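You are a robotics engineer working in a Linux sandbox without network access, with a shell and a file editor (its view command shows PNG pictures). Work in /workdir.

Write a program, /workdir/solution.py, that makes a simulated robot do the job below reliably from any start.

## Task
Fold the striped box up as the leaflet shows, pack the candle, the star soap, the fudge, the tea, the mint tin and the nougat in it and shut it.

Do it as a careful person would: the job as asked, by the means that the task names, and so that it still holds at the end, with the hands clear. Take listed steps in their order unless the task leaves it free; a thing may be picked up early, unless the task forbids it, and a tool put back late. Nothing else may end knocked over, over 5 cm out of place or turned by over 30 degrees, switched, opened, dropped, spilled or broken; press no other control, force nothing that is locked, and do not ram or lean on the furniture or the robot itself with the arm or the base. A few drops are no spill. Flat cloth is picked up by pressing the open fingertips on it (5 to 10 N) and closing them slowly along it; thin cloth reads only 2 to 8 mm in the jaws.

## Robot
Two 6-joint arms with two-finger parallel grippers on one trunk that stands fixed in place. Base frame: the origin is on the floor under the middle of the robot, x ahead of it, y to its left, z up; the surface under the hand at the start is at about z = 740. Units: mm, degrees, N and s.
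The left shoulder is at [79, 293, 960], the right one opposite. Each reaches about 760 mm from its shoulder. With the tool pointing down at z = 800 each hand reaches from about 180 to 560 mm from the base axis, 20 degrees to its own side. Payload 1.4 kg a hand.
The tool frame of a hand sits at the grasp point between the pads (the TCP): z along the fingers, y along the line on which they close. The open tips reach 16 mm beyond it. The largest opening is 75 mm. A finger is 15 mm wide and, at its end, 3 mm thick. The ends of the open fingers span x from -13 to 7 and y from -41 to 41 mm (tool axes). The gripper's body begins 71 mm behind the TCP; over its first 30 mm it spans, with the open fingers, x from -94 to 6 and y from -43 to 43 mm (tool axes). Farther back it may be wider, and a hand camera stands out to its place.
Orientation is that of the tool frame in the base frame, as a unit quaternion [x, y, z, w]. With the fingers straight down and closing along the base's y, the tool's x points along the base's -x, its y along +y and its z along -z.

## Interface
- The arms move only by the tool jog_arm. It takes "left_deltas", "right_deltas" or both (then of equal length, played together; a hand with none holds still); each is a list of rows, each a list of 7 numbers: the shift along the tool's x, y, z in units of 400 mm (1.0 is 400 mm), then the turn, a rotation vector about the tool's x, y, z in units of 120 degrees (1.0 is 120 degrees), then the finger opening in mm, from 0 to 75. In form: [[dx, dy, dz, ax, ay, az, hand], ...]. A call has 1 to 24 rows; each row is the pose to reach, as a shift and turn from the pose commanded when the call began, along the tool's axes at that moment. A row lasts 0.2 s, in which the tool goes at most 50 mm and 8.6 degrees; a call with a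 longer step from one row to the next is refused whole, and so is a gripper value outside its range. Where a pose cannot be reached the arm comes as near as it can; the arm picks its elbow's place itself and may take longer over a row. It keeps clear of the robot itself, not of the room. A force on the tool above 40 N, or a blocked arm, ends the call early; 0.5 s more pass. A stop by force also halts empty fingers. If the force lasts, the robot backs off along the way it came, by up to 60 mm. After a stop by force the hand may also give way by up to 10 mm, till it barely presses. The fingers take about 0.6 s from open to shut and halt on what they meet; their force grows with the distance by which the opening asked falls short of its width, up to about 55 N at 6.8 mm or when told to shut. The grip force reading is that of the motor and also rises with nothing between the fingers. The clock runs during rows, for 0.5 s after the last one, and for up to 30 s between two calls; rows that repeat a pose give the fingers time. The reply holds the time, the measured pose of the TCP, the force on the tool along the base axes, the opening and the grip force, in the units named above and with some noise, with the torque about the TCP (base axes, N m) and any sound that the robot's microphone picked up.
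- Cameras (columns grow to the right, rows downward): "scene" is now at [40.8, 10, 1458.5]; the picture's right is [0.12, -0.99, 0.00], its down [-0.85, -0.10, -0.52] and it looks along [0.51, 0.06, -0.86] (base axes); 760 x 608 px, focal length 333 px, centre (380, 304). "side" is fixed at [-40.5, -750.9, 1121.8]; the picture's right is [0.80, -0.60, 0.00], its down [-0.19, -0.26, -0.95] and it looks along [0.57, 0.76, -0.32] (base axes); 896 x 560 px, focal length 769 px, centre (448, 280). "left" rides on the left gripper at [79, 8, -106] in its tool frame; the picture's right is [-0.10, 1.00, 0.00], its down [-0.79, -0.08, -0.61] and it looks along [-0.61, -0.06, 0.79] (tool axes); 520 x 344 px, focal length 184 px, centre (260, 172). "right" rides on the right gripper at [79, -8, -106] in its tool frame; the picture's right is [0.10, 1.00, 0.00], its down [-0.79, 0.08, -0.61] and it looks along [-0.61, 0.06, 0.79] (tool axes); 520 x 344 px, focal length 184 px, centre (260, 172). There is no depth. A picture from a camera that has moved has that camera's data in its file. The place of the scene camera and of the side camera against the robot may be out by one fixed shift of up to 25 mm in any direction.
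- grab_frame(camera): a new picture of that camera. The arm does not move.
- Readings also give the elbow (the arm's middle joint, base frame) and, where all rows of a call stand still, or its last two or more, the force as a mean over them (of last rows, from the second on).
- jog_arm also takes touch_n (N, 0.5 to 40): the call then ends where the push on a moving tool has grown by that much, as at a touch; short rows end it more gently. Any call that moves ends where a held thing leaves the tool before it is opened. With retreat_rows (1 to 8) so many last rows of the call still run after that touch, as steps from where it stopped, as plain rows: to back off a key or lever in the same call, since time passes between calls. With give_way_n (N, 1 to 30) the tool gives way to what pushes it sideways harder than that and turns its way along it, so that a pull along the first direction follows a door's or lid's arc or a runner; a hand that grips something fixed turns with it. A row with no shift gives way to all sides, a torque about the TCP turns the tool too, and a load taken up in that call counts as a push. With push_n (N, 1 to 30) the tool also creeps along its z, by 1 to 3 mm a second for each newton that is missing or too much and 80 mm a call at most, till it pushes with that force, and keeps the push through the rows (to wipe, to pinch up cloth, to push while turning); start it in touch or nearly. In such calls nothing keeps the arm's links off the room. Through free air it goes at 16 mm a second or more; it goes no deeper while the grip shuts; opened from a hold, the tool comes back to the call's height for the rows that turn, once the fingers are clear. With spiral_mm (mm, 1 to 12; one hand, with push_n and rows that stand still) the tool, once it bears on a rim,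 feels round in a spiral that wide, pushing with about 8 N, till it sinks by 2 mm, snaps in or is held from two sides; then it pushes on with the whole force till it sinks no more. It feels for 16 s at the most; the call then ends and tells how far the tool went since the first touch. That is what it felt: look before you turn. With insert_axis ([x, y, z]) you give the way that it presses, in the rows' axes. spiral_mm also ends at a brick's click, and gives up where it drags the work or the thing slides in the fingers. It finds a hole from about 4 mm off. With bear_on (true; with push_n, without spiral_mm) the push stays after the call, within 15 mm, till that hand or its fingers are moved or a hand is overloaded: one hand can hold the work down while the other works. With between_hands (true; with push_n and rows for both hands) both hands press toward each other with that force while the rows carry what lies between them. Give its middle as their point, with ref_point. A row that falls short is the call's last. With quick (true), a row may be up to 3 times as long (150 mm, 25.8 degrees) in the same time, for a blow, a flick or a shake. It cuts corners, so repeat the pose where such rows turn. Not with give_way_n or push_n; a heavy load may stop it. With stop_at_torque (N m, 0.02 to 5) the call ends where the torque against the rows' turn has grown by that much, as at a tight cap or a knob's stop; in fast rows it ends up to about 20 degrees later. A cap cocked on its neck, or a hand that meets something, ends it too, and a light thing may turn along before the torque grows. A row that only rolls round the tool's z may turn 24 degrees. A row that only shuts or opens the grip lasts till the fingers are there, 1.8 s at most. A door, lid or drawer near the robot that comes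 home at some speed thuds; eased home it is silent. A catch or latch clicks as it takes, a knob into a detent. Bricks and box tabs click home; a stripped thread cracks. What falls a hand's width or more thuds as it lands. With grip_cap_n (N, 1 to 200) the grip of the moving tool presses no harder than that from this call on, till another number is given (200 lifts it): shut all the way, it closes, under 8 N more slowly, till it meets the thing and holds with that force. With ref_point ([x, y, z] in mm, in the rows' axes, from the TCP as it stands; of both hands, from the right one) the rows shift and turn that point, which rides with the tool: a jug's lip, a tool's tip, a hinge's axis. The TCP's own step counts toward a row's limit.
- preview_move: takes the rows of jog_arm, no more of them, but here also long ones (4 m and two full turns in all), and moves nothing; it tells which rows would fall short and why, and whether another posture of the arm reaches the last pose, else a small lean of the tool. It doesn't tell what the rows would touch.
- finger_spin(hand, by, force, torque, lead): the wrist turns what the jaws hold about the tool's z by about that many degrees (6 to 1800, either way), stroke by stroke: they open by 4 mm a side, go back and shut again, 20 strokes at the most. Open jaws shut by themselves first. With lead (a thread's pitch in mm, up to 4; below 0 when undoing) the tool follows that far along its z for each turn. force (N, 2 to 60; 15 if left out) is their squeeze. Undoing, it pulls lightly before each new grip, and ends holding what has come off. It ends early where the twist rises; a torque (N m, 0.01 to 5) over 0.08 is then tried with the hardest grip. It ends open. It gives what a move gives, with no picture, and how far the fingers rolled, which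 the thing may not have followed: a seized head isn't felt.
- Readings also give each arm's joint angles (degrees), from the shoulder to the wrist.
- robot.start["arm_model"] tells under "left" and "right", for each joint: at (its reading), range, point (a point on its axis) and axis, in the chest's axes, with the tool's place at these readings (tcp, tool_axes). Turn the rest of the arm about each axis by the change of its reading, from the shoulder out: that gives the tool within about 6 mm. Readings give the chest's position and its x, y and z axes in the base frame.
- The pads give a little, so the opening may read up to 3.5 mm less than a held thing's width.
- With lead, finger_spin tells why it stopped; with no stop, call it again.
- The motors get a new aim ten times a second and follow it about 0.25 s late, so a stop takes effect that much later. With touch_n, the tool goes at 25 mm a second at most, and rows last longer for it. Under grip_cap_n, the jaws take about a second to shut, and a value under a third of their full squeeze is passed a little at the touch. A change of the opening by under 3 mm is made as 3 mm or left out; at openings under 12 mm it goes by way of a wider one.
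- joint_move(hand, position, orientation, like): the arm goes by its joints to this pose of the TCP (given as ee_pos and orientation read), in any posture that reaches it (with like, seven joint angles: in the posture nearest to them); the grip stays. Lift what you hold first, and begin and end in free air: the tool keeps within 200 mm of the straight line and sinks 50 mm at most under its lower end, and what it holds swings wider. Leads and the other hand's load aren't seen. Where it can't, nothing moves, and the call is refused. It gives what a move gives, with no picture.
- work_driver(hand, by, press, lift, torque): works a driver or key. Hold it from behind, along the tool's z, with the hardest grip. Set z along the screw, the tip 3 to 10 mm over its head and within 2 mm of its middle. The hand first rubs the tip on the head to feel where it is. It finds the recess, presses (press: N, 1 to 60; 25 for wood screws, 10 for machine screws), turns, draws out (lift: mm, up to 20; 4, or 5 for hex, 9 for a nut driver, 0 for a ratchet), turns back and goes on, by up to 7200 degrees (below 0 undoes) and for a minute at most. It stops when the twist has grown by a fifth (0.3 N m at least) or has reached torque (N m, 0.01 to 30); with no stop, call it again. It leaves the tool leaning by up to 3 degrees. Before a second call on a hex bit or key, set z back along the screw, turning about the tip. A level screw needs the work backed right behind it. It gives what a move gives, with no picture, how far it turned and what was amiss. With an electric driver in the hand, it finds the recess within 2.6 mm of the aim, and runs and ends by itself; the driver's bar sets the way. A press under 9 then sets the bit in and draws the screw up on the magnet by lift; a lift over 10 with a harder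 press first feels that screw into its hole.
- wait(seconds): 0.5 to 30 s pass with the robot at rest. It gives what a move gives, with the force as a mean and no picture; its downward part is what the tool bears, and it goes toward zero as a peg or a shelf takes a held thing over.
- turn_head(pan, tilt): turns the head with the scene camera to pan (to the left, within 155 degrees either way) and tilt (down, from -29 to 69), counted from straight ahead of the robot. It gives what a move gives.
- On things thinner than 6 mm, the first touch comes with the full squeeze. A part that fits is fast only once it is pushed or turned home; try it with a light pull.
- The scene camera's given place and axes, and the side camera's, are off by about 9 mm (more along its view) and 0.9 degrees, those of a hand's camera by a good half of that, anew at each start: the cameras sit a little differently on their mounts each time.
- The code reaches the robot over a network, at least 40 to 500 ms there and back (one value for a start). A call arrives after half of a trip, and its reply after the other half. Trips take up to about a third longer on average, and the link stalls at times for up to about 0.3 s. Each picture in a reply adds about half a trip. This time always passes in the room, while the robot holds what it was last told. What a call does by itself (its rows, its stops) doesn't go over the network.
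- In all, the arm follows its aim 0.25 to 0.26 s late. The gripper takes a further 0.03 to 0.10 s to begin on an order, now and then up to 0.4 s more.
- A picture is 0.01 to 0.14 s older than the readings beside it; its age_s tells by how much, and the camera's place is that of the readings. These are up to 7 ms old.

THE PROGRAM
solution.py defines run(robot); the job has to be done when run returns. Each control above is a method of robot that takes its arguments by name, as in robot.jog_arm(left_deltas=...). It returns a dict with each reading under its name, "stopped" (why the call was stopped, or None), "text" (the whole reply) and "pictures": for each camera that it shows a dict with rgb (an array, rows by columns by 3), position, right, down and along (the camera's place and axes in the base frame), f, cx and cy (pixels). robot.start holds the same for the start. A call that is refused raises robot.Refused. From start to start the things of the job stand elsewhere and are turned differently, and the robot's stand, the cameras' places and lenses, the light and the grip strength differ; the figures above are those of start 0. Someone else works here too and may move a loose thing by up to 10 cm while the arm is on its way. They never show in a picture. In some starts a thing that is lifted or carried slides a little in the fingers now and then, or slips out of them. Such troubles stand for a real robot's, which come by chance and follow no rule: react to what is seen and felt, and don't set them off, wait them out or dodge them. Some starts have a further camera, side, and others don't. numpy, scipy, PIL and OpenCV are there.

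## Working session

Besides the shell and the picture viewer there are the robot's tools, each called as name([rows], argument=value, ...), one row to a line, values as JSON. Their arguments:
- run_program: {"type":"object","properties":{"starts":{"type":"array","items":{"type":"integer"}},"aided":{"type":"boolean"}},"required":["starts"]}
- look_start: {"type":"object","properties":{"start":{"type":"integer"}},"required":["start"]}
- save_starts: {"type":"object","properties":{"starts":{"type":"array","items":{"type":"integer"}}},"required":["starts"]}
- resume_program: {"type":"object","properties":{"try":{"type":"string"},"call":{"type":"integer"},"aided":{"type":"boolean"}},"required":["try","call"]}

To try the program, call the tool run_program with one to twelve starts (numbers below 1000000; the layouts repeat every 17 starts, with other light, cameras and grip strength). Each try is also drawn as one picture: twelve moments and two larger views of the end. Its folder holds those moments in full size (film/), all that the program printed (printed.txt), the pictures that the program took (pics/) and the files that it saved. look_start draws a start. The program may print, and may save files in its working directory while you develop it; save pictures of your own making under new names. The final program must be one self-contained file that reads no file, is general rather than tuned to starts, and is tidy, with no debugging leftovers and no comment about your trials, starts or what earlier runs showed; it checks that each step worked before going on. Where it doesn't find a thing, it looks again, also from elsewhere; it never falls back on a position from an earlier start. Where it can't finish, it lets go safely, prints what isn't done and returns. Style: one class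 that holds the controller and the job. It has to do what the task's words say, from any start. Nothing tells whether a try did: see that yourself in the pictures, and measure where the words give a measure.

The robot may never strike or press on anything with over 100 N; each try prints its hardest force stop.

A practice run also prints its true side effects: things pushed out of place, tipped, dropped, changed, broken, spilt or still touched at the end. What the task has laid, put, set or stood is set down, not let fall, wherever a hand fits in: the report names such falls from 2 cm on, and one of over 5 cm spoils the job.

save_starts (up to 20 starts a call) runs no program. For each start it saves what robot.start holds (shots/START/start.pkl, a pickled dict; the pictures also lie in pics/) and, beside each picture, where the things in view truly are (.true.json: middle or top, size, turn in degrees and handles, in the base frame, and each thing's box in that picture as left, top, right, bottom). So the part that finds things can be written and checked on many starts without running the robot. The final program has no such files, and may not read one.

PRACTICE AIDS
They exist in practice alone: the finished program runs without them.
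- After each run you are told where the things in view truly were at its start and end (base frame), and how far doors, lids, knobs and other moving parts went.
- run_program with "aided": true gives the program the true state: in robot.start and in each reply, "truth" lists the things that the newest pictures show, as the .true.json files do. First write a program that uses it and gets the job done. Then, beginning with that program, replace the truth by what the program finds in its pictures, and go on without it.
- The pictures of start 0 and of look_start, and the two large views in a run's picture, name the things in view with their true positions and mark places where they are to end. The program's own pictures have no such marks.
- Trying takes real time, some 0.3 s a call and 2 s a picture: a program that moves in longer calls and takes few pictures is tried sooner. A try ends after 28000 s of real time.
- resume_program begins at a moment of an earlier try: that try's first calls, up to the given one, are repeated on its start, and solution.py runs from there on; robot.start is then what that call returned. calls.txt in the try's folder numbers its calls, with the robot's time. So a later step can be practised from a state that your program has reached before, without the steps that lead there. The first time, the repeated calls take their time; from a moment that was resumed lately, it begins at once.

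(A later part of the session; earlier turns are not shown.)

```bash
cd /workdir; cat dev/setup.py
```

```text
from sight import *

MAP_CORNER, MAP_SIZE, MAP_CELL = np.array([0, -800]), (900, 1500), 3
PARKED = {"left": (280, 280, 980), "right": (250, -520, 980)}
MIDDLE = np.array([0.0, 60.0, 0.0])
U, V = np.array([1.0, 0, 0]), np.array([0, 1.0, 0])
SIGN = {"near": 1, "far": -1, "front": -1, "back": 1}
# Points of a hand, and how far each must keep from the robot's base plate.
HAND = np.array([(x, y, z, 37) for x in (-94, 6) for y in (-43, 43) for z in (-60, -100)] + [(90, 0, -120, 29), (-44, 0, -166, 45), (0, 0, 16, 29)], float)
# Balls that fill a hand.
BALLS = np.array([(-3, 0, 3, 13), (-12, 0, -28, 27), (-22, 0, -75, 43), (-62, 0, -75, 43), (85, 0, -118, 30), (30, 0, -130, 20), (-44, 0, -130, 42)], float)


def towards(degrees):
    return np.array([cos(degrees), sin(degrees), 0])


def wrap(degrees):
    return (degrees + 180) % 360 - 180


def stance(camera, lean=0, way=0):
    """Fingers down with the camera at a heading, then leaned so that the fingers point towards another heading."""
    return rot(towards(way - 90), lean) @ aim(-UP, towards(camera))


def stand(middle, yaw):
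    return pose([*middle[:2], TABLE], rot("z", yaw)) @ pose(-MIDDLE)


def course(*stops):
    """Stands of the box, close together, from the first stop through the others."""
    found = [stops[0]]
    for start, stop in zip(stops, stops[1:]):
        start, stop = start @ pose(MIDDLE), stop @ pose(MIDDLE)
        count = steps(start, stop, 14, 5)
        found += [blend(start, stop, (i + 1) / count) @ pose(-MIDDLE) for i in range(count)]
    return found


def disc(radius):
    return cv2.getStructuringElement(cv2.MORPH_ELLIPSE, (2 * radius + 1,) * 2)


class Setup(Sight):
    # Free moves

    def reachable(self, h, T, margin=3):
        C, q = self.command(h, T, np.zeros(3))
        if self.margin(h, q) < margin:
            return False
        plate = np.linalg.norm(np.maximum(apply(C, HAND[:, :3])[:, ::2] - (150, 865), 0), axis=1)
        parts = apply(T, HAND[:, :3])
        return (plate > HAND[:, 3]).all() and self.room(parts - np.outer(0.5 * (parts[:, 2] - TABLE), U), self.clear) > 12

    def gap(self, left, right):
        """How much room there is between the two arms with the hands at these poses."""
        balls = []
        for h, T in zip(HANDS, (left, right)):
            joints = self.chain(h, self.solve(h, T))[1]
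            links = np.linspace(joints[2:4], joints[3:5], 6).reshape(-1, 3)
            balls.append((np.r_[apply(T, BALLS[:, :3]), links], np.r_[BALLS[:, 3], [42] * len(links)]))
        (a, ra), (b, rb) = balls
        return (np.linalg.norm(a[:, None] - b, axis=2) - ra[:, None] - rb).min()

    def rise(self, h, height, **options):
        lift = TABLE + height - apply(self.goal[h], [0, 0, 16])[2]
        if lift > 1:
            self.move(h, pose(UP * lift) @ self.goal[h], **options)

    def park(self, h):
        if np.linalg.norm(self.goal[h][:3, 3] - PARKED[h]) > 60:
            self.rise(h, 110)
            self.swing(h, pose(PARKED[h], DOWN), rest=0)

    def go(self, h, path, **options):
        """A move in the frame of the box."""
        return self.move(h, [self.box @ T for T in ([path] if isinstance(path, np.ndarray) else path)], **options)

    def here(self, h):
        return inv(self.box) @ self.goal[h]

    def tip(self, h):
        return apply(self.hand(h), [0, 0, 16])

    def approach(self, h, T, height=85, grip=None):
        """Brings a hand high over a pose that is given in the frame of the box."""
        self.rise(h, height)
        self.swing(h, self.box @ pose(UP * (height - apply(T, [0, 0, 16])[2])) @ T, grip=grip)

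    def press(self, h, T, force, **options):
        """Sets the fingertips down with a force, correcting the height by how far the hand really sinks."""
        self.move(h, T, step=15)
        for _ in range(4):
            self.move(h, T, force=-UP * force, rest=1, **options)
            gap = max(self.tip(h)[2] - apply(T, [0, 0, 16])[2] + 0.15 * force, (self.force(h)[2] - force - 7) / 2.3)
            if abs(gap) < 1.2:
                break
            T = pose(UP * gap) @ T
        return T

    def hold_down(self, h, T, force, height=85):
        self.approach(h, T, height, grip=0)
        return self.press(h, self.box @ T, force)

    def let_up(self, h, height=85):
        self.move(h, [self.hand(h), pose(UP * 8) @ self.hand(h)], force=[self.load[h] * UP, 0 * UP])
        self.rise(h, height)

    def withdraw(self, h, height=85):
        """After a stop: draws the hand back along its fingers while it opens, and takes it up."""
        self.move(h, self.goal[h] @ pose([0, 0, -30]), grip=[min(self.grip[h] + 20, 75)], step=6, grip_cap_n=200)
        self.rise(h, height)

    def grasp(self, name, spot, fingers, camera, angles=(), tilt=0):
        """The pose that pinches a panel with the fingertips at a spot; spot and directions are those of the flat blank."""
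        T = frames({**self.angles, **dict(angles)})[name]
        return T @ place([*spot, 0], rot("z", tilt) @ aim(fingers, camera), (-3.5, 0, 16))

    def pinch(self, h, T, height=85, opening=40, force=25):
        """Brings the open fingers down along themselves over a panel, and shuts them on it."""
        before = T @ pose([0, 0, -30])
        self.approach(h, before, height, grip=opening)
        self.go(h, [before, T], step=15, rest=1)
        self.go(h, T, grip=0, rest=4, grip_cap_n=force)
        self.rep("pinched", h)
        if not 0.4 < self.state[h + "_width"] < 9:
            raise Trouble(f"the {h} hand didn't get the card")

    def release(self, h, height=85, opening=20):
        self.move(h, self.goal[h], grip=opening, rest=2, grip_cap_n=200)
        self.move(h, self.goal[h] @ pose([0, 0, -30]), step=15)
        self.rise(h, height, rest=1)

    # Finding the box

    def survey(self):
        """With both arms out of the way, finds the flat blank and charts the table."""
        for h in HANDS:
            self.park(h)
        for pan, tilt in (-10, 60), (-25, 55), (10, 55):
            if abs(np.subtract(self.state["head pan, tilt"], (pan, tilt))).max() > 2:
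                self.call("turn_head", pan=pan, tilt=tilt)
            view = self.look("scene")
            fit = self.find_blank(view)
            if fit:
                self.box = level(self.camera(view) @ inv(fit["C"]))
                self.stands.append(self.box)
                self.note_sighting(view, fit)
                self.chart(view)
                return view
        raise Trouble("the flat box wasn't found")

    def locate(self, h, free=None, loose=12):
        """Updates the box's place, and the free angles, from a picture."""
        view = self.look(h)
        C = inv(self.box) @ self.camera(view)
        pivot = apply(inv(self.box), self.tip(h)) * [1, 1, 0] if h in HANDS else np.zeros(3)
        spread = (loose, loose, 1, 0.3, 0.3, loose / 4)
        asked, free = free or {}, {name: 3 for name, angle in self.angles.items() if abs(angle) > 4} | (free or {})
        guesses = [self.angles] + [{**self.angles, name: self.angles[name] + way * doubt} for name, doubt in asked.items() if doubt > 7 for way in (-1, 1)]
        fits = [self.fit(view, C, angles, spread, free, pivot, (22, 14, 9, 6, 4, 3, 3)) for angles in guesses]
        if max(fit["share"] for fit in fits) < 0.85:
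            fits += [self.fit(view, self.search(view, C, angles, 48, 9), angles, spread, free, pivot) for angles in guesses]
        fit = max(fits, key=lambda fit: fit["count"] * fit["share"] ** 2)
        moved = C @ inv(fit["C"])
        self.say("  see", h, f"{fit['share']:.2f}", fit["count"], apply(moved, pivot) - pivot, f"{heading(moved[:3, 0]):.1f}",
                 *(f"{self.short(k)} {self.angles[k]:.0f}>{fit['angles'][k]:.0f}~{fit['sigma'][k]:.0f}({self.tang().get(k, 999):.0f})" for k in asked))
        if fit["share"] < 0.6 or fit["count"] < 25:
            return None
        self.box = level(self.box @ moved)
        self.angles = fit["angles"]
        return fit

    def calibrate(self, posts):
        """Looks at the flat blank from several hand poses; the arms' readings are some degrees off until then."""
        for h, (x, y, z, *turn) in posts:
            T = place([x, y, TABLE + z], stance(*turn))
            if not self.reachable(h, T):
                continue
            self.park(HANDS[h == "left"])
            self.swing(h, T, grip=75, rest=2)
            view = self.look(h)
            known = sum(seen["camera"] == h for seen, *_ in self.sightings)
            C = self.search(view, inv(self.box) @ self.camera(view), {}, 48 if known else 96, 6 if known else 12)
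            fit = self.fit(view, C, {}, (30, 30, 20, 5, 5, 5), reaches=(20, 14, 9, 6, 4, 3, 3))
            if fit["share"] > 0.8 and fit["count"] > 50:
                self.note_fingertips(view)
                self.note_sighting(view, fit)
                self.adjust()
            else:
                self.say("cal skipped", h, fit["share"], fit["count"])

    # Room on the table

    def chart(self, view):
        """Maps the table's front edge, the distance from all that stands on it (free) and from all but the board (clear)."""
        chroma, lit = (self.from_above(view, image, MAP_CORNER, MAP_SIZE, scale=MAP_CELL) for image in (view["chroma"], self.beside_arms(view)))
        table = ((np.linalg.norm(chroma, axis=2) < 0.06) & (lit > 0.5)).astype(np.uint8)
        table = cv2.morphologyEx(table, cv2.MORPH_OPEN, disc(1))
        card, board = np.zeros_like(table), np.zeros_like(table)
        for *_, outline in PANELS.values():
            cv2.fillPoly(card, [self.cells(apply(self.box, np.c_[outline, np.zeros(len(outline))]))[:, ::-1]], 1)
        span = slice(*self.cells([(0, -500), (0, 150)])[:, 1])
        self.edge = MAP_CORNER[0] + MAP_CELL * np.percentile(table[:, span].argmax(0), 35)
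        taken = ((table == 0) & (cv2.dilate(card, disc(4)) == 0) & (lit > 0.5)).astype(np.uint8)
        wood = (chroma[..., 0] - chroma[..., 1] > 0.2) & (lit > 0.5)
        for mask in taken, wood:
            mask[:self.cells([(self.edge + 12, 0)])[0, 0]] = 0
        self.board = self.find_board(wood)
        cv2.fillPoly(board, [self.cells(self.board)[:, ::-1]], 1)
        taken = cv2.morphologyEx(cv2.morphologyEx(taken, cv2.MORPH_OPEN, disc(2)), cv2.MORPH_CLOSE, disc(4)) & (1 - cv2.dilate(board, disc(9)))
        self.free, self.clear = (cv2.distanceTransform(1 - mask, cv2.DIST_L2, 3) * MAP_CELL for mask in (taken | board, taken))

    def beside_arms(self, view):
        """Where a picture is lit and shows neither arm."""
        C, lit = self.camera(view), view["lit"].copy()
        for h in HANDS:
            joints = self.chain(h, view["joints"][h])[1]
            for point in np.linspace(joints[:-1], joints[1:], 12).reshape(-1, 3):
                cv2.circle(lit, project(view, C, point).astype(int), int(75 * view["f"] / max((point - C[:3, 3]) @ C[:3, 2], 100)), 0, -1)
        return lit

    @staticmethod
    def find_board(wood):
        """The corners of the board that the treats lie on."""
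        wood = cv2.morphologyEx(cv2.morphologyEx(wood.astype(np.uint8), cv2.MORPH_OPEN, disc(1)), cv2.MORPH_CLOSE, disc(3))
        boxes = [cv2.minAreaRect(outline) for outline in cv2.findContours(wood, cv2.RETR_EXTERNAL, cv2.CHAIN_APPROX_SIMPLE)[0]]
        if not boxes:
            raise Trouble("the board wasn't found")
        best = min(boxes, key=lambda box: np.linalg.norm(np.sort(box[1]) * MAP_CELL - (145, 245)))
        return MAP_CORNER + MAP_CELL * cv2.boxPoints(best)[:, ::-1]

    @staticmethod
    def cells(points):
        return np.round((np.asarray(points)[..., :2] - MAP_CORNER) / MAP_CELL).astype(np.int32)

    def room(self, points, chart=None):
        """How far the nearest of the points is from what stands on the table."""
        chart = self.free if chart is None else chart
        cells = np.clip(self.cells(points), 0, np.array(chart.shape) - 1)
        return chart[cells[..., 0], cells[..., 1]].min(-1)

    def footprint(self):
        placed = frames(self.angles)
        return np.array([apply(placed[name], point) for name, point in zip(RIM[0][::3], RIM[1][::3])])

    def berths(self, yaws, wish, pads):
        """Stands at the last of the yaws, the best first: near the wish, with room at all yaws and the pads on the table."""
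        spots = np.stack(np.meshgrid(np.arange(280, 540, 8), np.arange(-400, -40, 8), [0]), -1).reshape(-1, 3)
        points = np.r_[self.footprint(), pads] - MIDDLE
        room = np.min([self.room(spots[:, None] + points @ rot("z", yaw).T) for yaw in yaws], 0)
        over = self.edge + 10 - spots[:, 0] - ((pads - MIDDLE) @ rot("z", yaws[-1]).T)[:, 0].min()
        cost = np.linalg.norm(spots[:, :2] - wish[:2], axis=1) + 30 * np.maximum(18 - room, 0) + 30 * np.maximum(over, 0)
        return [stand(spots[i], yaws[-1]) for i in np.argsort(cost) if room[i] > 3 and over[i] < 8]

    # Moving the box

    def way(self, h, paths, box):
        """The first of these ways, given in the frame of the box, that the hand can go from above; or None."""
        for path in paths:
            lifted = [pose(UP * max(85 - apply(T, [0, 0, 16])[2], 15)) @ T for T in (path[0], path[-1])]
            if all(self.reachable(h, box @ T) for T in lifted + path[::-3] + path[:1]):
                return path
        return None

    def bring(self, needs, pads=(), wish=None):
        """Sees to it that the box stands where the hands can go their ways, and returns one way for each need.

        A need is a hand with ways to choose from; pads are points of the box that have to be over the table."""
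        pads = np.array([(u, v, 0) for u in (-65, 65) for v in (-60, 60)] + [*pads], float)
        fits = lambda box: all(self.way(h, paths, box) is not None for h, paths in needs)
        handles = [end for end in ("near", "far") if self.angles[end + " side"] > 60]
        for _ in range(7):
            middle, yaw, points = apply(self.box, MIDDLE), heading(self.box[:3, 0]), apply(self.box, np.r_[pads, self.footprint()])
            straight = abs(wrap(yaw - 180)) < 6 or not handles
            if straight and points[:len(pads), 0].min() > self.edge and self.room(points) > 8 and fits(self.box):
                if wish is None or np.linalg.norm(middle[:2] - wish) < 30:
                    return [self.way(h, paths, self.box) for h, paths in needs]
            berths = self.berths([180 if handles else yaw], middle if wish is None else wish, pads)
            shifts = lambda slack: [pose(slack * np.array(way)) for way in ((1, -1, 0), (-1, 0, 0), (0, 1, 0))]
            goal = next((box for slack in (14, 5) for box in berths[:500] if all(fits(shift @ box) for shift in shifts(slack))), None)
            self.say("bring", middle, yaw, goal is not None and apply(goal, MIDDLE), self.edge, self.room(points))
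            if goal is None:
                raise Trouble("there is no place for the box where the hands can work on it")
            wish = None
            if handles:
                self.carry(handles, goal, pads[:4])
            else:
                self.slide(goal)
        raise Trouble("the box couldn't be brought to its place")

    def slide(self, goal):
        """Slides the flat blank with a fingertip."""
        stands = course(self.box, goal)
        reach = heading(self.box[:3, 3] - self.arm["right"]["base"]) - heading(self.box[:3, 0])
        tries = (place([*spot, CARD], stance(reach + camera, lean, reach)) for lean in (0, 15, 28, 40)
                 for spot in ((0, 50), (50, 50), (-50, 50), (0, 150), (0, -40)) for camera in (180, 90, 270))
        T = next((T for T in tries if (self.box @ T)[0, 3] > self.edge + 30 and all(self.way("right", [[T]], box) for box in (self.box, goal))), None)
        if T is None:
            raise Trouble("the flat box is out of reach")
        self.park("left")
        T = inv(self.box) @ self.hold_down("right", T, 9, 60)
        pull = 2.7 * unit(goal[:3, 3] - self.box[:3, 3] + 1e-9) - 9 * UP
        self.move("right", [box @ T for box in stands[1:]], force=[pull] * len(stands[1:]), rest=2)
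        self.let_up("right", 60)
        self.survey()

    def carry(self, handles, goal, pads):
        """Pinches an upright side and takes the box as far towards the goal as that one hold allows."""
        stands, footprint = course(self.box, goal), self.footprint()
        rooms = [self.room(apply(box, footprint)) for box in stands]
        if min(rooms) < min(rooms[0], 6):
            yaws = np.linspace(0, wrap(180 - heading(self.box[:3, 0])), 9) + heading(self.box[:3, 0])
            for pivot in self.berths(yaws, apply(self.box, MIDDLE), pads / 3)[:1]:
                stands = course(self.box, stand(apply(pivot, MIDDLE), yaws[0]), pivot, goal)
        holds = [self.grasp(end + " side", (SIGN[end] * 126, 0), -SIGN[end] * U, camera * V, {end + " side": side})
                 for side in (90, 105, 75) for end in handles for camera in (1, -1)]
        good = lambda T: next((i for i, box in enumerate(stands) if self.way("right", [[T]], box) is None), len(stands))
        T = max(holds, key=good)
        stands = stands[:good(T)]
        if len(stands) < 2:
            raise Trouble("the box can't be taken by its side")
        self.park("left")
        self.pinch("right", T, opening=50)
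        self.move("right", [box @ T for box in stands[1:]], rest=2)
        self.box = stands[-1]
        self.release("right", 100)
        self.locate("right", loose=10)
```

```bash
cd /workdir; cat dev/fold.py; cat dev/dev2.py; cat solution.py
```

```text
from setup import *


def rest_angle(folded):
    """A crease keeps about this much of the angle that it was folded to."""
    return 0.65 * max(folded - 13, 0)


def over_fold(wanted):
    return wanted / 0.65 + 13


class Fold(Setup):
    def follow(self, h, path, grips=None, pushes=None, limit=12):
        """Goes along poses in the box's frame, pushing harder wherever the soft arm has been held back."""
        extra = np.zeros(3)
        for i, T in enumerate(path):
            push = self.box[:3, :3] @ pushes[i] if pushes else 0
            self.go(h, T, grip=grips and grips[i:i + 1], force=push + extra, step=7)
            _, points, axes = self.chain(h, self.solve(h, self.goal[h]))
            goal = apply(self.goal[h], [0, 0, 16])
            levers = np.cross(axes, goal - points)
            give = levers.T @ (levers / STIFFNESS[:, None]) / 1000
            extra = extra + 0.6 * np.linalg.solve(give + 0.5 * np.eye(3), goal - self.tip(h))
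            extra *= min(1, limit / np.linalg.norm(extra))
            self.rep(f"follow {i} {self.box[:3, :3].T @ self.load[h]}", h)

    def stroke(self, h, crease, out, length, R, start, most=None, roll=42):
        """One fingertip stands on the card while the other finger takes a panel's edge up.

        A low panel is pried up by rolling the hand; a steeper one is then pushed over, to the angle given."""
        axis = np.cross(out, UP)
        inset = min(67 - length * cos(start), 60)
        foot = crease - out * inset + UP * CARD
        hand = lambda lean, width: about(foot, axis, lean) @ place(foot + out * width / 2, R)
        span = lambda lean, angle: inset * cos(lean) + length * cos(angle - lean) if angle - lean < 90 else inset * sin(angle) / sin(angle - lean)
        stuck = lambda lean: lean + np.degrees(np.arcsin(min(sin(start) + inset / length * sin(lean), max(sin(70), sin(start)))))
        width, flat, force = span(0, start), start < 6, 24 if start < 40 else 14
        down = about(foot + out * width / 2, axis, -2 * flat) @ hand(0, width) @ pose([0, 0, 0.7 * flat])
        ready = down if flat else hand(0, 73)
        self.go(h, [pose(UP * 70) @ ready, pose(UP * (length * sin(start) + 12)) @ ready], grip=75, grip_cap_n=200)
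        lift = inv(self.box) @ self.press(h, self.box @ ready, 0.7 * force) @ inv(ready)
        if flat:
            self.go(h, lift @ down, force=-UP * 7, grip=width, rest=3, grip_cap_n=20)
        self.go(h, lift @ down, force=-UP * force, grip=width - (8 if start < 40 else 2), rest=4 if start < 40 else 1, grip_cap_n=5 if start < 40 else 8)
        turns = [(lean, stuck(lean)) for lean in np.arange(3, (18 if most else roll) + 1, 3)]
        bite = [8 * (start < 40)] * len(turns)
        if most:
            upright = turns[-1][0], max(turns[-1][1], 92)
            turns += [*np.linspace(turns[-1], upright, 6)[1:], *np.linspace(upright, (roll, most), 9)[1:]]
            bite += [0] * 13
        widths = [span(*step) for step in turns]
        path = [lift @ hand(lean, w) for (lean, _), w in zip(turns, widths)]
        count = len(turns) - 8 * bool(most)
        self.go(h, path[:count], force=[-UP * force] * count, grip=list(np.subtract(widths, bite)[:count]))
        if most:
            self.go(h, path[count:], force=[-UP * 14] * 8, grip=widths[count:], rest=10 if start > 55 else 1, grip_cap_n=20)
        self.rep(f"stroke {start:.0f} {most}", h)
        self.go(h, path[-2::-2] + [lift @ hand(0, 73)], force=-UP * 8, grip=[min(w + 8, 75) for w in widths[-2::-2]] + [75], grip_cap_n=200)
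        self.go(h, [lift @ pose(UP * 3) @ hand(0, 73), pose(UP * 70) @ hand(0, 73), self.lookout(crease, out, R, most or 0)], force=[0 * UP] * 3, rest=1)

    @staticmethod
    def lookout(crease, out, R, angle):
        """From where the hand's camera sees a panel's edge well: a steep panel is seen from farther inside."""
        return place(crease - out * (70 if angle > 100 else 0) + UP * 85, R)

    @staticmethod
    def stroke_ways(crease, out, cameras):
        """The outermost poses of the strokes on a panel, for each way of turning the hand."""
        return [[about(crease - out * inset, np.cross(out, UP), roll) @ place(crease + out * (reach - inset), aim(-UP, camera))
                 for inset, reach, roll in ((15, 36, 0), (15, 25, 42), (60, 10, 42), (60, 10, 42), (60, 36, 0))] for camera in cameras]

    def pry(self, name, crease, out, length, cameras, wanted, target):
        """Strokes a panel up from the table till it stays at the wanted angle; target gives each stroke's end."""
        most = None
        for count in range(14):
            before = self.box
            way, = self.bring([("right", self.stroke_ways(crease, out, cameras))], [crease + out * (length * cos(self.angles[name]) + 8)])
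            if not count or before is not self.box:
                self.approach("right", self.lookout(crease, out, way[0][:3, :3], 2 * self.angles[name]), grip=75)
                self.locate("right", {name: 4})
            start = self.angles[name]
            if start > wanted:
                return
            most, roll = target(start, most)
            try:
                self.stroke("right", crease, out, length, way[0][:3, :3], start, most, roll)
            except Trouble:
                self.withdraw("right")
                self.approach("right", self.lookout(crease, out, way[0][:3, :3], most or 0), grip=75)
            self.angles[name] = max(rest_angle(most - 10), start) if most else start + 12
            if most and most > 145:
                self.angles.update({ear: -10 for ear in PANELS if PANELS[ear][0] == name})
            self.locate("right", {name: 15})
            if self.angles[name] > wanted:
                return
        raise Trouble(f"the {name} didn't come up")

    def raise_side(self, end):
        target = lambda start, last: (None if start < 30 else 130 if start < 55 else 152 if start < 72 else min(max(last or 0, 157) + 5, 172), 42)
        self.pry(end + " side", U * SIGN[end] * 91, U * SIGN[end], 52, (V, -V), 87.5, target)

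    def turn_ear(self, name, path, most):
        """Pinches an ear from above, turns it round its crease and lets it set."""
        rest = rest_angle(most)
        self.pinch("right", path[0], 75)
        self.go("right", path[1:], rest=16)
        self.rep("twisted")
        self.go("right", path[-2:-min(int(19 * (most - rest) / (most - self.angles[name])), 19) - 2:-1])
        self.angles[name] = rest
        self.release("right", 90)

    def ear_ways(self, end, row, most):
        name, s = f"{end} {row} ear", SIGN[end]
        spot = s * (126 if row == "front" else 129), SIGN[row] * 106
        return [[self.grasp(name, spot, -s * U, -s * SIGN[row] * V, {name: turn, end + " side": side}) for turn in np.linspace(self.angles[name] + lead, most, 20)]
                for side in (89, 99, 80) for lead in (0, 10, 20)]

    def holder_ways(self, end, row):
        """How the left hand can hold the box while the right one folds this ear."""
        if row == "back":
            return [[self.grasp("front", (-50 * SIGN[end], -98), V, U, dict(front=front), tilt)] for front in (90, 75) for tilt in (0, 12, 24)]
        if end == "near":
            return [self.inner_wall_path(-66, [0], tilt) for tilt in (0, 12)]
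        return [[self.grasp("near side", (126, -25), -U, -V, {"near side": 88}, -tilt)] for tilt in (15, 25, 33)]

    def fold_ear(self, end, row, wanted, least):
        name, most = f"{end} {row} ear", over_fold(wanted)
        for _ in range(3):
            if self.angles[name] > least:
                return
            hold, path = self.bring([("left", self.holder_ways(end, row)), ("right", self.ear_ways(end, row, most))])
            self.approach("right", place([-SIGN[end] * -60, 90, 0], stance(0)), 95)
            self.pinch("left", hold[0], force=14)
            self.turn_ear(name, path, most)
            self.locate("right", {name: 15, end + " side": 8}, 4)
            self.release("left")
            most += max(wanted - self.angles[name], 0)
        raise Trouble(f"the {name} didn't fold")

    def bend_inner_wall(self):
        """Takes the inner wall off the table, so that it can be pinched."""
        self.park("left")
        self.pry("inner", np.array([40, -126.4, 0]), -V, 50.4, (U,), 40, lambda start, _: (None, 42) if start < 27 else (105, 24))

    def inner_wall_path(self, u, fronts, tilt):
        """Poses that hold the inner wall, leaning outward, while the front wall stands at these angles."""
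        return [self.grasp("inner", (u, -160), V, U, dict(front=front, top=0, inner=55 - 0.45 * front), tilt) for front in fronts]

    @staticmethod
    def roll_course():
        """For the left hand, as it pushes the front wall up to the ears, takes the inner wall over them and straddles both:
        where its inner fingertip goes, how the hand leans, how far it is open and how it pushes."""
        polar = lambda radius, angle: radius * np.array([cos(angle), sin(angle)])
        stages = [(34, 50, 22, 0), (44, 55, 22, 0), (54, 60, 22, 20), (65, 63, 20, 40), (74, 65, 16, 46), (80, 68, 12, 46), (80, 80, 8, 46),
                  (80, 92, 4, 46), (80, 104, 0, 42), (80, 116, 0, 36), (81, 128, 0, 31), (83, 140, 0, 25), (86, 152, 0, 19), (89, 164, 0, 14)]
        return [((74, 52), 22, 0, 0 * UP)] + [
            (polar(55, front) + polar(27, front + bend), lean, width,
             np.array([0, sin(front + bend) * (bend < 100), cos(front + bend)]) * np.interp(front + bend, (90, 160), (0, 3.5)))
            for front, bend, lean, width in stages]

    def roll_ways(self):
        return [[place([u, -69.5 - out, up], rot("y", tilt) @ stance(0, lean, 90), (0, -width / 2 - 1.5, 16)) for (out, up), lean, width, _ in self.roll_course()]
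                for tilt, u in ((0, 0), (12, 0), (20, 10), (24, 20))]

    def lift_front_wall(self):
        hold, lift, roll = self.bring([("right", [[place([u, 15, CARD], stance(0, 32, 270))] for u in (40, 0)]),
                                       ("left", [self.inner_wall_path(0, np.linspace(0, 68, 13), tilt) for tilt in (0, 12, 22)]), ("left", self.roll_ways())])
        self.hold_down("right", hold[0], 22)
        self.pinch("left", lift[0], force=14)
        self.go("left", lift[1:], step=8, rest=10)
        self.rep("lifted", "left")
        self.go("left", lift[-2:6:-1], step=8)
        self.release("left", 110)
        self.rep("released", "left")
        return roll

    def roll_inner_wall(self, path):
        *_, widths, pushes = zip(*self.roll_course())
        self.approach("left", path[0], 110, grip=0)
        self.go("left", path[0], step=20)
        self.follow("left", path[1:], list(widths[1:]), pushes[1:])
        self.look("left")

    def prepare_work(self):
        for h in HANDS:
            self.sync(h)
        view = self.survey()
        self.calibrate([("right", post) for post in ((330, -380, 170, 270), (300, -260, 150, 180), (340, -140, 130, 100))]
                       + [("left", post) for post in ((320, 60, 170, 90, 10, 270), (300, 0, 140, 170, 20, 300), (400, -40, 130, 60, 25, 315))])
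        self.chart(view)
        first = min(("near", "far"), key=lambda end: -SIGN[end] * (self.box[:3, 0] @ unit([1, 0.5, 0])))
        out = U * SIGN[first]
        self.bring([("right", self.stroke_ways(out * 91, out, (V, -V)))], [out * 151], (385, -255))
        self.calibrate([("left", post) for post in ((330, -110, 80, 40, 38, 305), (420, -60, 80, 215, 38, 315), (400, 90, 170, 100), (330, -90, 90, 125, 18, 305))]
                       + [("right", post) for post in ((380, -120, 80, 180, 30, 90), (280, -150, 70, 95, 25, 180), (420, -220, 70, 270, 35, 0),
                                                       (360, -380, 80, 180, 25, 270), (290, -300, 70, 270, 20, 180), (430, -260, 60, 100))])
        return first
import glob,pickle,os,sys,time,traceback
import numpy as np
from sight import *
np.set_printoptions(precision=1,suppress=True,linewidth=220)
TN={'right side':'near side','left side':'far side','right front ear':'near front ear','left front ear':'far front ear','right back ear':'near back ear','left back ear':'far back ear','front wall':'front','wall top':'top','inner wall':'inner','back wall':'back','lid':'lid','lid flap':'flap','right lid wing':'near wing','left lid wing':'far wing'}
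SH=lambda k:''.join(w[0] for w in k.split()) if ' ' in k else k
def dev(Base):
  class Dev(Base):
    def __init__(s,robot,resume=None):
        s.log=[]; s.n=0; s.clicks=0; s.truth={}; s.f=open('log.txt','a'); s.robot=robot; s.state=robot.start
        if resume: s.__dict__.update(pickle.load(open(glob.glob('/workdir/runs/%s/%s.state'%tuple(resume.split(':')))[0],'rb')))
        else: super().__init__(robot)
        s.upd(robot.start)
    def keep(s,name):
        s.say('KEEP',name,s.n,time.strftime('%H:%M:%S'))
        pickle.dump({k:v for k,v in s.__dict__.items() if k not in('robot','log','f','state')},open(f'{name}.state','wb'))
    def say(s,*a): print(f"{s.n} {s.state['t']:.0f}s",*[f'{x:.1f}' if isinstance(x,float) and abs(x)>=1.01 else x for x in a],file=s.f,flush=True)
    def upd(s,r):
        for t in r.get('truth',[]): s.truth[t['name'].replace('striped box ','')]=t
    def call(s,name,**k):
        try: r=super().call(name,**k)
        except s.robot.Refused as e: s.say('REFUSED',name,e); raise
        s.n+=1; s.upd(r)
        extra=[l for l in r['text'].split('\n') if not l.startswith(('left_','right_','chest','head','t:','taken','stops so far')) and 'joints allow' not in l]
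        if extra: s.say('   #',str(extra)[:150])
        s.log.append(dict(name=name,n=s.n,pic=r.get('pictures'),state={a:b for a,b in s.state.items() if a not in('pictures','truth','text')},ang=s.tang(),box=s.box,angles=dict(s.angles),tb=s.truth.get('striped box')))
        return r
    def save(s): pickle.dump((s.log,{k:getattr(s,k,None) for k in ('offset','mount','head','tint','arm','free','clear','board','edge')}),open('log.pkl','wb'))
    def short(s,k): return SH(k)
    def tang(s): return {TN.get(k,k):t['now'] for k,t in s.truth.items() if 'now' in t}
    def ta(s): return ' '.join(f'{SH(k)}={v:.0f}' for k,v in s.tang().items() if abs(v)>1.5)
    def tb(s):
        t=s.truth.get('striped box'); return t and f"[{t['centre'][0]:.0f} {t['centre'][1]:.0f} {t['centre'][2]-741:.0f} y{t['yaw']:.0f} t{t['tilt']}]"
    def rep(s,tag,h='right'):
        tip=apply(inv(s.box),s.tip(h)); G=apply(s.here(h),[0,0,16])
        s.say(tag,'tip',tip,'e',tip-G,'F',(s.box[:3,:3].T@s.force(h)).round(),'w',s.state[h+'_width'],s.state[h+'_grasp_force'],s.ta(),s.tb())
  return Dev
def runner(Base,job,resume=None):
    def run(robot):
        b=dev(Base)(robot,resume)
        try: job(b)
        except Exception: b.say(' | '.join(l.strip()[-110:] for l in traceback.format_exc().split('\n') if 'File' in l or l[:1].isalpha())[-520:])
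        finally: b.save()
    return run
import sys; sys.path.insert(0,'/workdir/dev')
from dev2 import *
from fold import *
def job(b):
    P=pose(-UP*5)@b.here('right')
    def rep(tag):
        b.look('right'); t=b.tang(); b.say(tag,apply(inv(b.box),b.tip('right')),b.force('right').round(),'L',b.force('left').round(),b.state['left_width'],b.state['left_grasp_force'],[t[k] for k in('front','top','inner','near side','far side')],b.tb())
    b.go('right',P,force=-UP*15,rest=2); rep('15')
    b.move('left',b.goal['left'],grip=9,rest=3,grip_cap_n=200); rep('opened')
    b.go('right',P,force=-UP*30,rest=2); rep('30')
    b.go('right',P,force=-UP*38,rest=15); rep('38')
    b.move('left',b.goal['left'],grip=0,rest=5,grip_cap_n=8); rep('sq8')
    b.move('left',b.goal['left'],grip=0,rest=5,grip_cap_n=40); rep('sq40')
    b.move('left',b.goal['left'],grip=14,rest=3,grip_cap_n=200); rep('opened')
    b.move('left',b.goal['left'],grip=0,rest=5,grip_cap_n=8); rep('sq8')
    b.let_up('right',120)
run=runner(Fold,job,'046_start12:h')
```

```bash
cd /workdir; cat dev/sight.py; cat dev/st.py; cat dev/lg.py; cat dev/mont.py
```

```text
from core import *
from scipy.optimize import least_squares

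TABLE = 740.0
CARD = 1.5
UP = np.array([0.0, 0.0, 1.0])


def mirrored(points):
    return [(-u, v) for u, v in points[::-1]]


def symmetric(points):
    return points + mirrored(points)


def cut_blank():
    """The panels of the blank as name: (parent, point on the crease, fold axis, outline); v runs from front to lid."""
    panels = {"base": (None, (0, 0), (1, 0), symmetric([(91, -69.5), (91, 69.5)])),
              "front": ("base", (0, -69.5), (-1, 0), symmetric([(91, -121.5), (91, -69.5)])),
              "top": ("front", (0, -121.5), (-1, 0), symmetric([(88.5, -126.4), (88.5, -121.5)])),
              "inner": ("top", (0, -126.4), (-1, 0), symmetric([(85.3, -176.8), (88.5, -126.4)])),
              "back": ("base", (0, 69.5), (1, 0), symmetric([(91, 69.5), (91, 122.5)])),
              "lid": ("back", (0, 122.5), (1, 0), symmetric([(87.7, 122.5), (87.7, 254)])),
              "flap": ("lid", (0, 254), (1, 0), symmetric([(82, 254), (72, 299.3)]))}
    for s, end, way in ((1, "near", list), (-1, "far", mirrored)):
        side = end + " side"
        panels[side] = ("base", (91 * s, 0), (0, -s), way([(91, -67.2), (143, -67.2), (143, 67.2), (91, 67.2)]))
        panels[end + " front ear"] = (side, (0, -67.2), (-1, 0), way([(92.3, -127.3), (130.5, -127.3), (141.2, -108), (141.2, -67.2), (92.3, -67.2)]))
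        panels[end + " back ear"] = (side, (0, 67.2), (1, 0), way([(92.3, 67.2), (141.2, 67.2), (141.2, 103), (130.5, 124), (92.3, 124)]))
        panels[end + " wing"] = ("lid", (87.7 * s, 0), (0, -s), way([(87.7, 124.5), (103.9, 130.5), (118.4, 146), (132.5, 174.5), (132.5, 232.4), (87.7, 250)]))
    return panels


PANELS = cut_blank()


def frames(angles):
    """Where each panel lies in the frame of the box."""
    found = {"base": pose(UP * CARD / 2)}
    for name, (parent, point, axis, _) in list(PANELS.items())[1:]:
        found[name] = found[parent] @ about([*point, 0], [*axis, 0], angles.get(name, 0))
    return found


def carried(name, by):
    return name is not None and (name == by or carried(PANELS[name][0], by))


def rim(step):
    """Points along all panel edges: panel, place and outward normal, in the flat blank."""
    names, points, normals = [], [], []
    for name, (_, _, _, outline) in PANELS.items():
        for a, b in zip(np.array(outline, float), np.roll(outline, -1, 0)):
            count = int(np.linalg.norm(b - a) / step)
            for i in range(count):
                names.append(name)
                points.append([*(a + (b - a) * (i + 0.5) / count), 0])
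                normals.append(unit([b[1] - a[1], a[0] - b[0], 0]))
    return np.array(names), np.array(points), np.array(normals)


RIM = rim(5)


def covered(eye, points, placed):
    """Which lines of sight, from the eye through the points, meet a panel."""
    met = np.zeros(len(points), bool)
    for name, T in placed.items():
        start, way = apply(inv(T), eye), (points - eye) @ T[:3, :3]
        far = -start[2] / np.where(abs(way[:, 2]) < 1e-9, 1e-9, way[:, 2])
        spot = start[:2] + far[:, None] * way[:, :2]
        outline = np.array(PANELS[name][3], float)
        edge, reach = np.roll(outline, -1, 0) - outline, spot[:, None] - outline
        met |= (far > 0) & (edge[:, 0] * reach[..., 1] - edge[:, 1] * reach[..., 0] > -0.5 * np.linalg.norm(edge, axis=1)).all(1)
    return met


def project(view, C, points):
    local = (np.asarray(points, float) - C[:3, 3]) @ C[:3, :3]
    return local[..., :2] / np.maximum(local[..., 2:], 1) * view["f"] + view["centre"]


def rays(view, C, pixels):
    flat = (np.asarray(pixels, float) - view["centre"]) / view["f"]
    return np.concatenate([flat, np.ones_like(flat[..., :1])], -1) @ C[:3, :3].T


def sample(image, pixels):
    return cv2.remap(image, np.clip(pixels, -9, 9999).astype(np.float32), None, cv2.INTER_LINEAR)


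def blur(image, sigma):
    return cv2.GaussianBlur(image, (0, 0), sigma)


def level(T):
    return pose([*T[:2, 3], TABLE], rot("z", heading(T[:3, 0])))


def heading(v):
    return np.degrees(np.arctan2(v[1], v[0]))


def nudge(x, pivot):
    return pose(pivot) @ twist(x) @ pose(-np.asarray(pivot, float))


def nominal_mount(h):
    s = 1 if h == "left" else -1
    u, _, v = np.linalg.svd([[-0.097 * s, -0.787, -0.609], [0.995, -0.077 * s, -0.06 * s], [0, -0.612, 0.791]])
    return pose([79.5, 7.77 * s, -106.3], u @ v)


class Sight(Core):
    def __init__(self, robot, model=None):
        super().__init__(robot, model)
        self.mount = {h: nominal_mount(h) for h in HANDS}
        self.head = np.eye(4)
        self.tint = {}
        self.box = None
        self.angles = dict.fromkeys(list(PANELS)[1:], 0.0)
        self.sightings, self.tips, self.stands = [], [], []
        self.errors = np.zeros(30)

    # Pictures

    def look(self, camera):
        return self.prepare(camera, self.call("grab_frame", camera=camera)["pictures"][camera])

    def prepare(self, camera, picture):
        """Adds to a picture its colours relative to the table's, which the camera's cast doesn't change."""
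        rgb = np.asarray(picture["rgb"], np.float32) + 1
        chroma = lambda image: np.log(image[..., ::2] / image[..., 1:2])
        soft, fine = chroma(blur(rgb, 2.0)), chroma(blur(rgb, 0.8))
        light = blur(rgb.mean(2), 1.5)
        if camera not in self.tint:
            green = -soft.sum(2)
            pale = (light > 80) & (soft[..., 0] < -0.02) & (soft[..., 1] < -0.01) & (green < 0.4)
            top = pale & (green > np.percentile(green[pale], 50))
            self.tint[camera] = np.median(soft[top], 0), np.median(light[top])
        tint, bright = self.tint[camera]
        soft, fine = soft - tint, fine - tint
        lit = cv2.erode((light > 0.35 * bright).astype(np.float32), np.ones((3, 3)))
        card = np.clip((soft[..., 1] - 0.45 * abs(soft[..., 0] - 0.02) - 0.035) / 0.02, -1, 1) * lit
        given = pose(picture["position"], np.c_[picture["right"], picture["down"], picture["along"]])
        return dict(camera=camera, given=given, f=picture["f"], centre=np.array([picture["cx"], picture["cy"]]) - 0.5,
                    joints={h: self.solve(h, self.reading(h)) for h in HANDS},
                    rgb=rgb, chroma=soft, lit=lit, card=card, paler=np.clip(fine[..., 1] + 0.5 * fine[..., 0], -0.05, 0.18))

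    def camera(self, view):
        h = view["camera"]
        if h not in HANDS:
            return view["given"] @ self.head
        return self.true_pose(h, view["given"] @ inv(nominal_mount(h))) @ self.mount[h]

    def silhouette(self, view, C, angles):
        """The rim points that a camera sees against the background, with their pixels and outward directions."""
        placed = frames(angles)
        names, flat, normals = RIM
        T = np.array([placed[name] for name in names])
        points = np.einsum("nij,nj->ni", T[:, :3, :3], flat) + T[:, :3, 3]
        out, face = np.einsum("nij,nj->ni", T[:, :3, :3], normals), T[:, :3, 2]
        pixels = project(view, C, points)
        along = project(view, C, points + np.cross(face, out)) - pixels
        across = unit(np.c_[along[:, 1], -along[:, 0]] + 1e-9)
        across *= np.sign(((project(view, C, points + out) - pixels) * across).sum(1))[:, None]
        points = points + face * CARD / 2 * np.sign(((project(view, C, points + face) - pixels) * across).sum(1))[:, None]
        keep = ((points - C[:3, 3]) @ C[:3, 2] > 30) & (abs(pixels - view["centre"]) < view["centre"] + 40).all(1)
        for gap in (2, 6):
            keep &= ~covered(C[:3, 3], C[:3, 3] + rays(view, C, pixels + gap * across), placed)
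        keep &= covered(C[:3, 3], C[:3, 3] + rays(view, C, pixels - 2 * across), placed)
        return names[keep], points[keep], project(view, C, points[keep]), across[keep], placed

    @staticmethod
    def edges(view, pixels, across, reach):
        """How far from each pixel, along its direction, the card ends; and where that could be seen at all."""
        spots = pixels[:, None] + across[:, None] * np.arange(-reach - 3, reach + 4)[:, None]
        step = cv2.filter2D(sample(view["paler"], spots), -1, np.array([[1, 1, 1, 0, -1, -1, -1]]) / 3)[:, 3:-3]
        clear = cv2.erode(sample(view["lit"], spots), np.ones((1, 7)))[:, 3:-3] > 0.99
        step = step * clear
        rows, best = np.arange(len(step)), np.clip((step * np.hanning(6 * reach + 1)[2 * reach:4 * reach + 1]).argmax(1), 1, 2 * reach - 1)
        before, peak, after = step[rows, best - 1], step[rows, best], step[rows, best + 1]
        shift = best - reach + np.clip(0.5 * (before - after) / np.minimum(before - 2 * peak + after, -1e-6), -1, 1)
        green = np.linalg.norm(sample(view["chroma"], spots[:, -2:-1])[:, 0], axis=1) < 0.07
        on_card = sample(view["card"], spots[:, -2:-1])[:, 0] > 0.5
        return shift, peak > 0.045, clear[:, reach] & (green | on_card)

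    def fit(self, view, C, angles, spread, free=None, pivot=(0, 0, 0), reaches=(14, 9, 6, 4, 3, 3)):
        """Fits the camera's pose in the box's frame, and the free angles, to the outline of the card."""
        free = free or {}
        x, weight = np.zeros(6 + len(free)), np.diag(1 / np.square([*spread, *free.values()]))
        result = dict(C=C, angles=angles, share=0, count=0, sigma=dict(free), information=np.zeros((6, 6)))
        for reach in reaches:
            seen, now = nudge(x, pivot) @ C, {**angles, **{name: angles[name] + x[6 + i] for i, name in enumerate(free)}}
            names, points, pixels, across, placed = self.silhouette(view, seen, now)
            if len(points) < 10:
                return result
            shift, found, open_to_view = self.edges(view, pixels, across, reach)
            local = (points - seen[:3, 3]) @ seen[:3, :3]
            slope = np.c_[across, -(across * local[:, :2]).sum(1) / local[:, 2]] * view["f"] / local[:, 2:] @ seen[:3, :3].T
            J = [-slope, -np.radians(np.cross(points - pivot - x[:3], slope))]
            for name in free:
                _, point, axis, _ = PANELS[name]
                sweep = np.cross(placed[name][:3, :3] @ [*axis, 0], points - apply(placed[name], [*point, 0]))
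                J.append((np.radians((sweep * slope).sum(1)) * [carried(other, name) for other in names])[:, None])
            J, scale, change = np.hstack(J), max(reach / 4, 0.7), np.zeros_like(x)
            for _ in range(6):
                miss = shift - J @ change
                trust = found / (scale ** 2 + miss ** 2) / 4
                information = J.T @ (J * trust[:, None])
                change = np.linalg.solve(information + weight, J.T @ (trust * shift) - weight @ x)
            x = x + change
        good = found & (abs(miss) < 1.5)
        sigma = np.sqrt(np.diag(np.linalg.inv(information + weight)))
        return dict(C=nudge(x, pivot) @ C, angles={**angles, **{name: angles[name] + x[6 + i] for i, name in enumerate(free)}},
                    share=(good & open_to_view).sum() / max(open_to_view.sum(), 1), count=good.sum(),
                    sigma=dict(zip(free, sigma[6:])), information=information[:6, :6], doubt=sigma[:6])

    def search(self, view, C, angles, radius, turn, step=8):
        """Slides and turns the box over the table to where the picture shows card inside its outline and none outside."""
        _, points, pixels, across, _ = self.silhouette(view, C, angles)
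        if len(points) < 10:
            return C
        depth = ((points - C[:3, 3]) @ C[:3, 2])[:, None]
        pick = slice(None, None, len(points) // 120 + 1)
        inside, outside = ((C[:3, 3] + rays(view, C, pixels + gap * across * view["f"] / depth) * depth)[pick] for gap in (-step, step))
        line = np.arange(-(radius // step), radius // step + 1) * step
        shifts = np.stack([*np.meshgrid(line, line), np.zeros((len(line),) * 2)], -1).reshape(-1, 1, 3)
        best = -np.inf, C
        for angle in np.arange(-(turn // 3), turn // 3 + 1) * 3:
            R = rot("z", angle)
            score = sum(sign * sample(view["card"], project(view, C, ring @ R.T + shifts)).sum(1) for sign, ring in ((1, inside), (-1, outside)))
            score = score - 0.02 * (np.linalg.norm(shifts[:, 0], axis=1) + abs(angle))
            if score.max() > best[0]:
                best = score.max(), inv(pose(shifts[score.argmax(), 0], R)) @ C
        return best[1]

    def from_above(self, view, image, corner, size, z=TABLE, scale=2):
        """A map of a level plane: rows along x and columns along y from the corner, so many mm a cell."""
        x, y = np.meshgrid(*(c + scale * np.arange(s // scale) for c, s in zip(corner, size)), indexing="ij")
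        return sample(image, project(view, self.camera(view), np.dstack([x, y, np.full(x.shape, z)])))

    def find_blank(self, view):
        """The flat blank anywhere on the table, or None."""
        corner = np.array([80, -700])
        card = cv2.morphologyEx((self.from_above(view, view["card"], corner, (800, 1100)) > 0).astype(np.uint8), cv2.MORPH_OPEN, np.ones((7, 7)))
        count, _, stats, middles = cv2.connectedComponentsWithStats(card)
        if count < 2:
            return None
        middle, fits = corner + 2 * middles[1 + stats[1:, 4].argmax()][::-1], []
        for yaw in range(0, 360, 45):
            guess = pose([*middle, TABLE], rot("z", yaw)) @ pose([0, -60, 0])
            C = self.search(view, inv(guess) @ self.camera(view), {}, 64, 24)
            fits.append(self.fit(view, C, {}, (15, 15, 8, 1, 1, 4), reaches=(8, 5, 3, 3)))
        best = max(fits, key=lambda fit: fit["count"])
        return best if best["share"] > 0.7 and best["count"] > 90 else None

    # Calibration

    def note_fingertips(self, view):
        h = view["camera"]
        for side in (-1, 1):
            tip = np.array([5.8, side * (self.state[h + "_width"] / 2 + 1.4), 16])
            left, top = (project(view, self.mount[h], tip) - 16).astype(int)
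            patch = cv2.resize(view["rgb"][top:top + 46, left:left + 32].mean(2), None, fx=4, fy=4, interpolation=cv2.INTER_CUBIC)
            dark, bright = np.percentile(patch[-24:], 5), np.median(patch[:40])
            labels = cv2.connectedComponents((patch < (dark + bright) / 2).astype(np.uint8))[1]
            if bright - dark > 50 and labels[-1].any():
                rows, columns = np.nonzero(labels == np.bincount(labels[-1])[1:].argmax() + 1)
                if rows.min() > 0:
                    apex = np.array([left, top]) + np.array([columns[rows < rows.min() + 4].mean() + 0.5, rows.min()]) / 4 - 0.5
                    self.tips.append((h, tip, (apex - view["centre"]) / view["f"]))

    def note_sighting(self, view, fit):
        loose = np.diag(np.square([0.7, 0.7, 0.5, 0.12, 0.12, 0.15]))
        root = np.linalg.cholesky(np.linalg.inv(np.linalg.inv(fit["information"] + 1e-4 * np.eye(6)) + loose)).T
        self.sightings.append((dict(camera=view["camera"], given=view["given"]), len(self.stands) - 1, fit["C"], root))

    def adopt(self, errors):
        self.errors = errors
        for h, part in zip(HANDS, errors[:24].reshape(2, 12)):
            self.offset[h], self.mount[h] = part[:6], nominal_mount(h) @ twist(part[6:])
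        self.head = twist(errors[24:])

    def adjust(self):
        """Finds the joint offsets, the cameras' seats and the blank's stands that agree best with all sightings."""
        usual = np.array([3, 3, 3, 3, 3, 3, 5, 5, 5, 0.6, 0.6, 0.6] * 2 + [12, 12, 12, 0.9, 0.9, 0.9])
        stand = lambda x, i: self.stands[i] @ twist([*x[30 + 3 * i:32 + 3 * i], 0, 0, 0, x[32 + 3 * i]])

        def misses(x):
            self.adopt(x[:30])
            rows = [x[:30] / usual, x[30:] / 200]
            for view, i, C, root in self.sightings:
                D = inv(stand(x, i)) @ self.camera(view) @ inv(C)
                rows.append(root @ np.r_[D[:3, 3], np.degrees(cv2.Rodrigues(D[:3, :3])[0].ravel())])
            for h, tip, seen in self.tips:
                local = apply(inv(self.mount[h]), tip)
                rows.append((local[:2] / local[2] - seen) * 250)
            return np.concatenate(rows)

        before = {h: self.command(h, self.goal[h], np.zeros(3))[0] for h in HANDS}
        x = least_squares(misses, np.r_[self.errors, np.zeros(3 * len(self.stands))], loss="soft_l1", f_scale=2, max_nfev=12).x
        self.adopt(x[:30])
        self.stands = [stand(x, i) for i in range(len(self.stands))]
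        self.box = self.stands[-1]
        self.goal = {h: self.true_pose(h, before[h]) for h in HANDS}
import sys,pickle,glob; sys.path.insert(0,'/workdir/dev')
from fold import *
np.set_printoptions(precision=1,suppress=True,linewidth=200)
def state(spec,cls=Fold):
    b=cls.__new__(cls); b.__dict__.update(pickle.load(open(glob.glob('/workdir/runs/%s/%s.state'%tuple(spec.split(':')))[0],'rb'))); b.say=print; return b
def region(b,h,paths,xs=range(460,299,-20),ys=range(-60,-281,-20),yaw=180):
    for x in xs:
        print(x,' '.join(next((str(i) for i,p in enumerate(paths) if b.way(h,[p],pose([x,y,TABLE],rot('z',yaw))) is not None),'.').rjust(3) for y in ys))
    print('   ',' '.join(str(-y).rjust(3) for y in ys))
def cloud():
    out={}
    for n,(_,_,_,o) in PANELS.items():
        o=np.array(o,np.float32); g=np.stack(np.meshgrid(np.arange(o[:,0].min(),o[:,0].max()+.1,3.),np.arange(o[:,1].min(),o[:,1].max()+.1,3.)),-1).reshape(-1,2)
        g=np.array([p for p in g if cv2.pointPolygonTest(o,tuple(map(float,p)),False)>=0]+list(RIM[1][RIM[0]==n][:,:2])+list(o))
        out[n]=np.c_[g,np.zeros(len(g))]
    return out
CL=cloud()
def clear(T,w,angles,skip=()):
    """least distance (about) from the hand to panels; T in the box frame"""
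    F=frames(angles); best=(999,'')
    for n,P in CL.items():
        if n in skip: continue
        x,y,z=apply(inv(T)@F[n],P).T; h=16-z; y=abs(y)
        fing=np.max([x-7,(-13-0.62*h-x)*.85,w/2-y,(y-(w/2+3+0.47*h))*.9,-h,h-87],0)
        body=np.max([x-6,-100-x,y-43,np.where(x<-50,71,87)-h,h-200],0)
        cam=np.max([x-105,60-x,y-28,112-h,h-165],0)
        for d,t in((fing,'fing'),(body,'body'),(cam,'cam')): best=min(best,(round(d.min()),t+' '+n))
    return best
import sys,pickle,glob; sys.path.insert(0,'/workdir/dev')
from fold import *
from dev2 import SH
def load(run):
    log,info=pickle.load(open(glob.glob(f'/workdir/runs/{run}*')[0]+'/log.pkl','rb'))
    b=Fold.__new__(Fold); b.__dict__.update(info); b.say=lambda *a:print(*a); b.short=SH
    return log,b
if __name__=='__main__':
    log,b=load(sys.argv[1]); lo,hi=map(int,sys.argv[2].split(':')); hs=sys.argv[3:] or ['right']
    for e in log:
        if lo<=e['n']<=hi:
            b.state=s=e['state']; o=[]
            for h in hs:
                T=inv(e['box'])@b.hand(h)
                o+=[h[0],apply(T,[0,0,16]).round(1),'z',T[:3,2].round(2).tolist(),'F',(e['box'][:3,:3].T@np.array(s[h+'_wrist_force'])).round(),'w',s[h+'_width'],s[h+'_grasp_force']]
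            print(e['n'],e['name'][:4],*o,' '.join(f'{SH(k)}={v:.0f}' for k,v in e['ang'].items() if abs(v)>1.5),e['tb'] and (e['tb']['centre'],e['tb']['yaw']),(s['stopped'] or '')[:30])
import sys,glob,cv2,numpy as np
def mont(files,cols,scale,out='/workdir/v/m.png',crop=None):
    ims=[]
    for f in files:
        im=cv2.imread(f) if isinstance(f,str) else f
        if crop: im=im[crop[1]:crop[3],crop[0]:crop[2]]
        im=cv2.resize(im,None,fx=scale,fy=scale,interpolation=cv2.INTER_AREA if scale<1 else cv2.INTER_CUBIC)
        if isinstance(f,str): cv2.putText(im,f.split('/')[-1][:-4],(3,14),0,0.5,(0,0,255),1)
        ims.append(im)
    h=max(i.shape[0] for i in ims); w=max(i.shape[1] for i in ims)
    ims=[cv2.copyMakeBorder(i,0,h-i.shape[0],0,w-i.shape[1],0) for i in ims]
    while len(ims)%cols: ims.append(ims[0]*0)
    cv2.imwrite(out,np.vstack([np.hstack(ims[i:i+cols]) for i in range(0,len(ims),cols)]))
if __name__=='__main__':
    run=glob.glob(f'/workdir/runs/{sys.argv[1]}_*')[0]; fs=sorted(glob.glob(f'{run}/pics/*{sys.argv[2]}.png'))
    a=sys.argv[5:]; sl=slice(*[int(x) if x else None for x in a[0].split(':')]) if a else slice(None)
    crop=[int(x) for x in a[1].split(',')] if len(a)>1 else None
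    print(len(fs)); mont(fs[sl],int(sys.argv[3]),float(sys.argv[4]),crop=crop)
```

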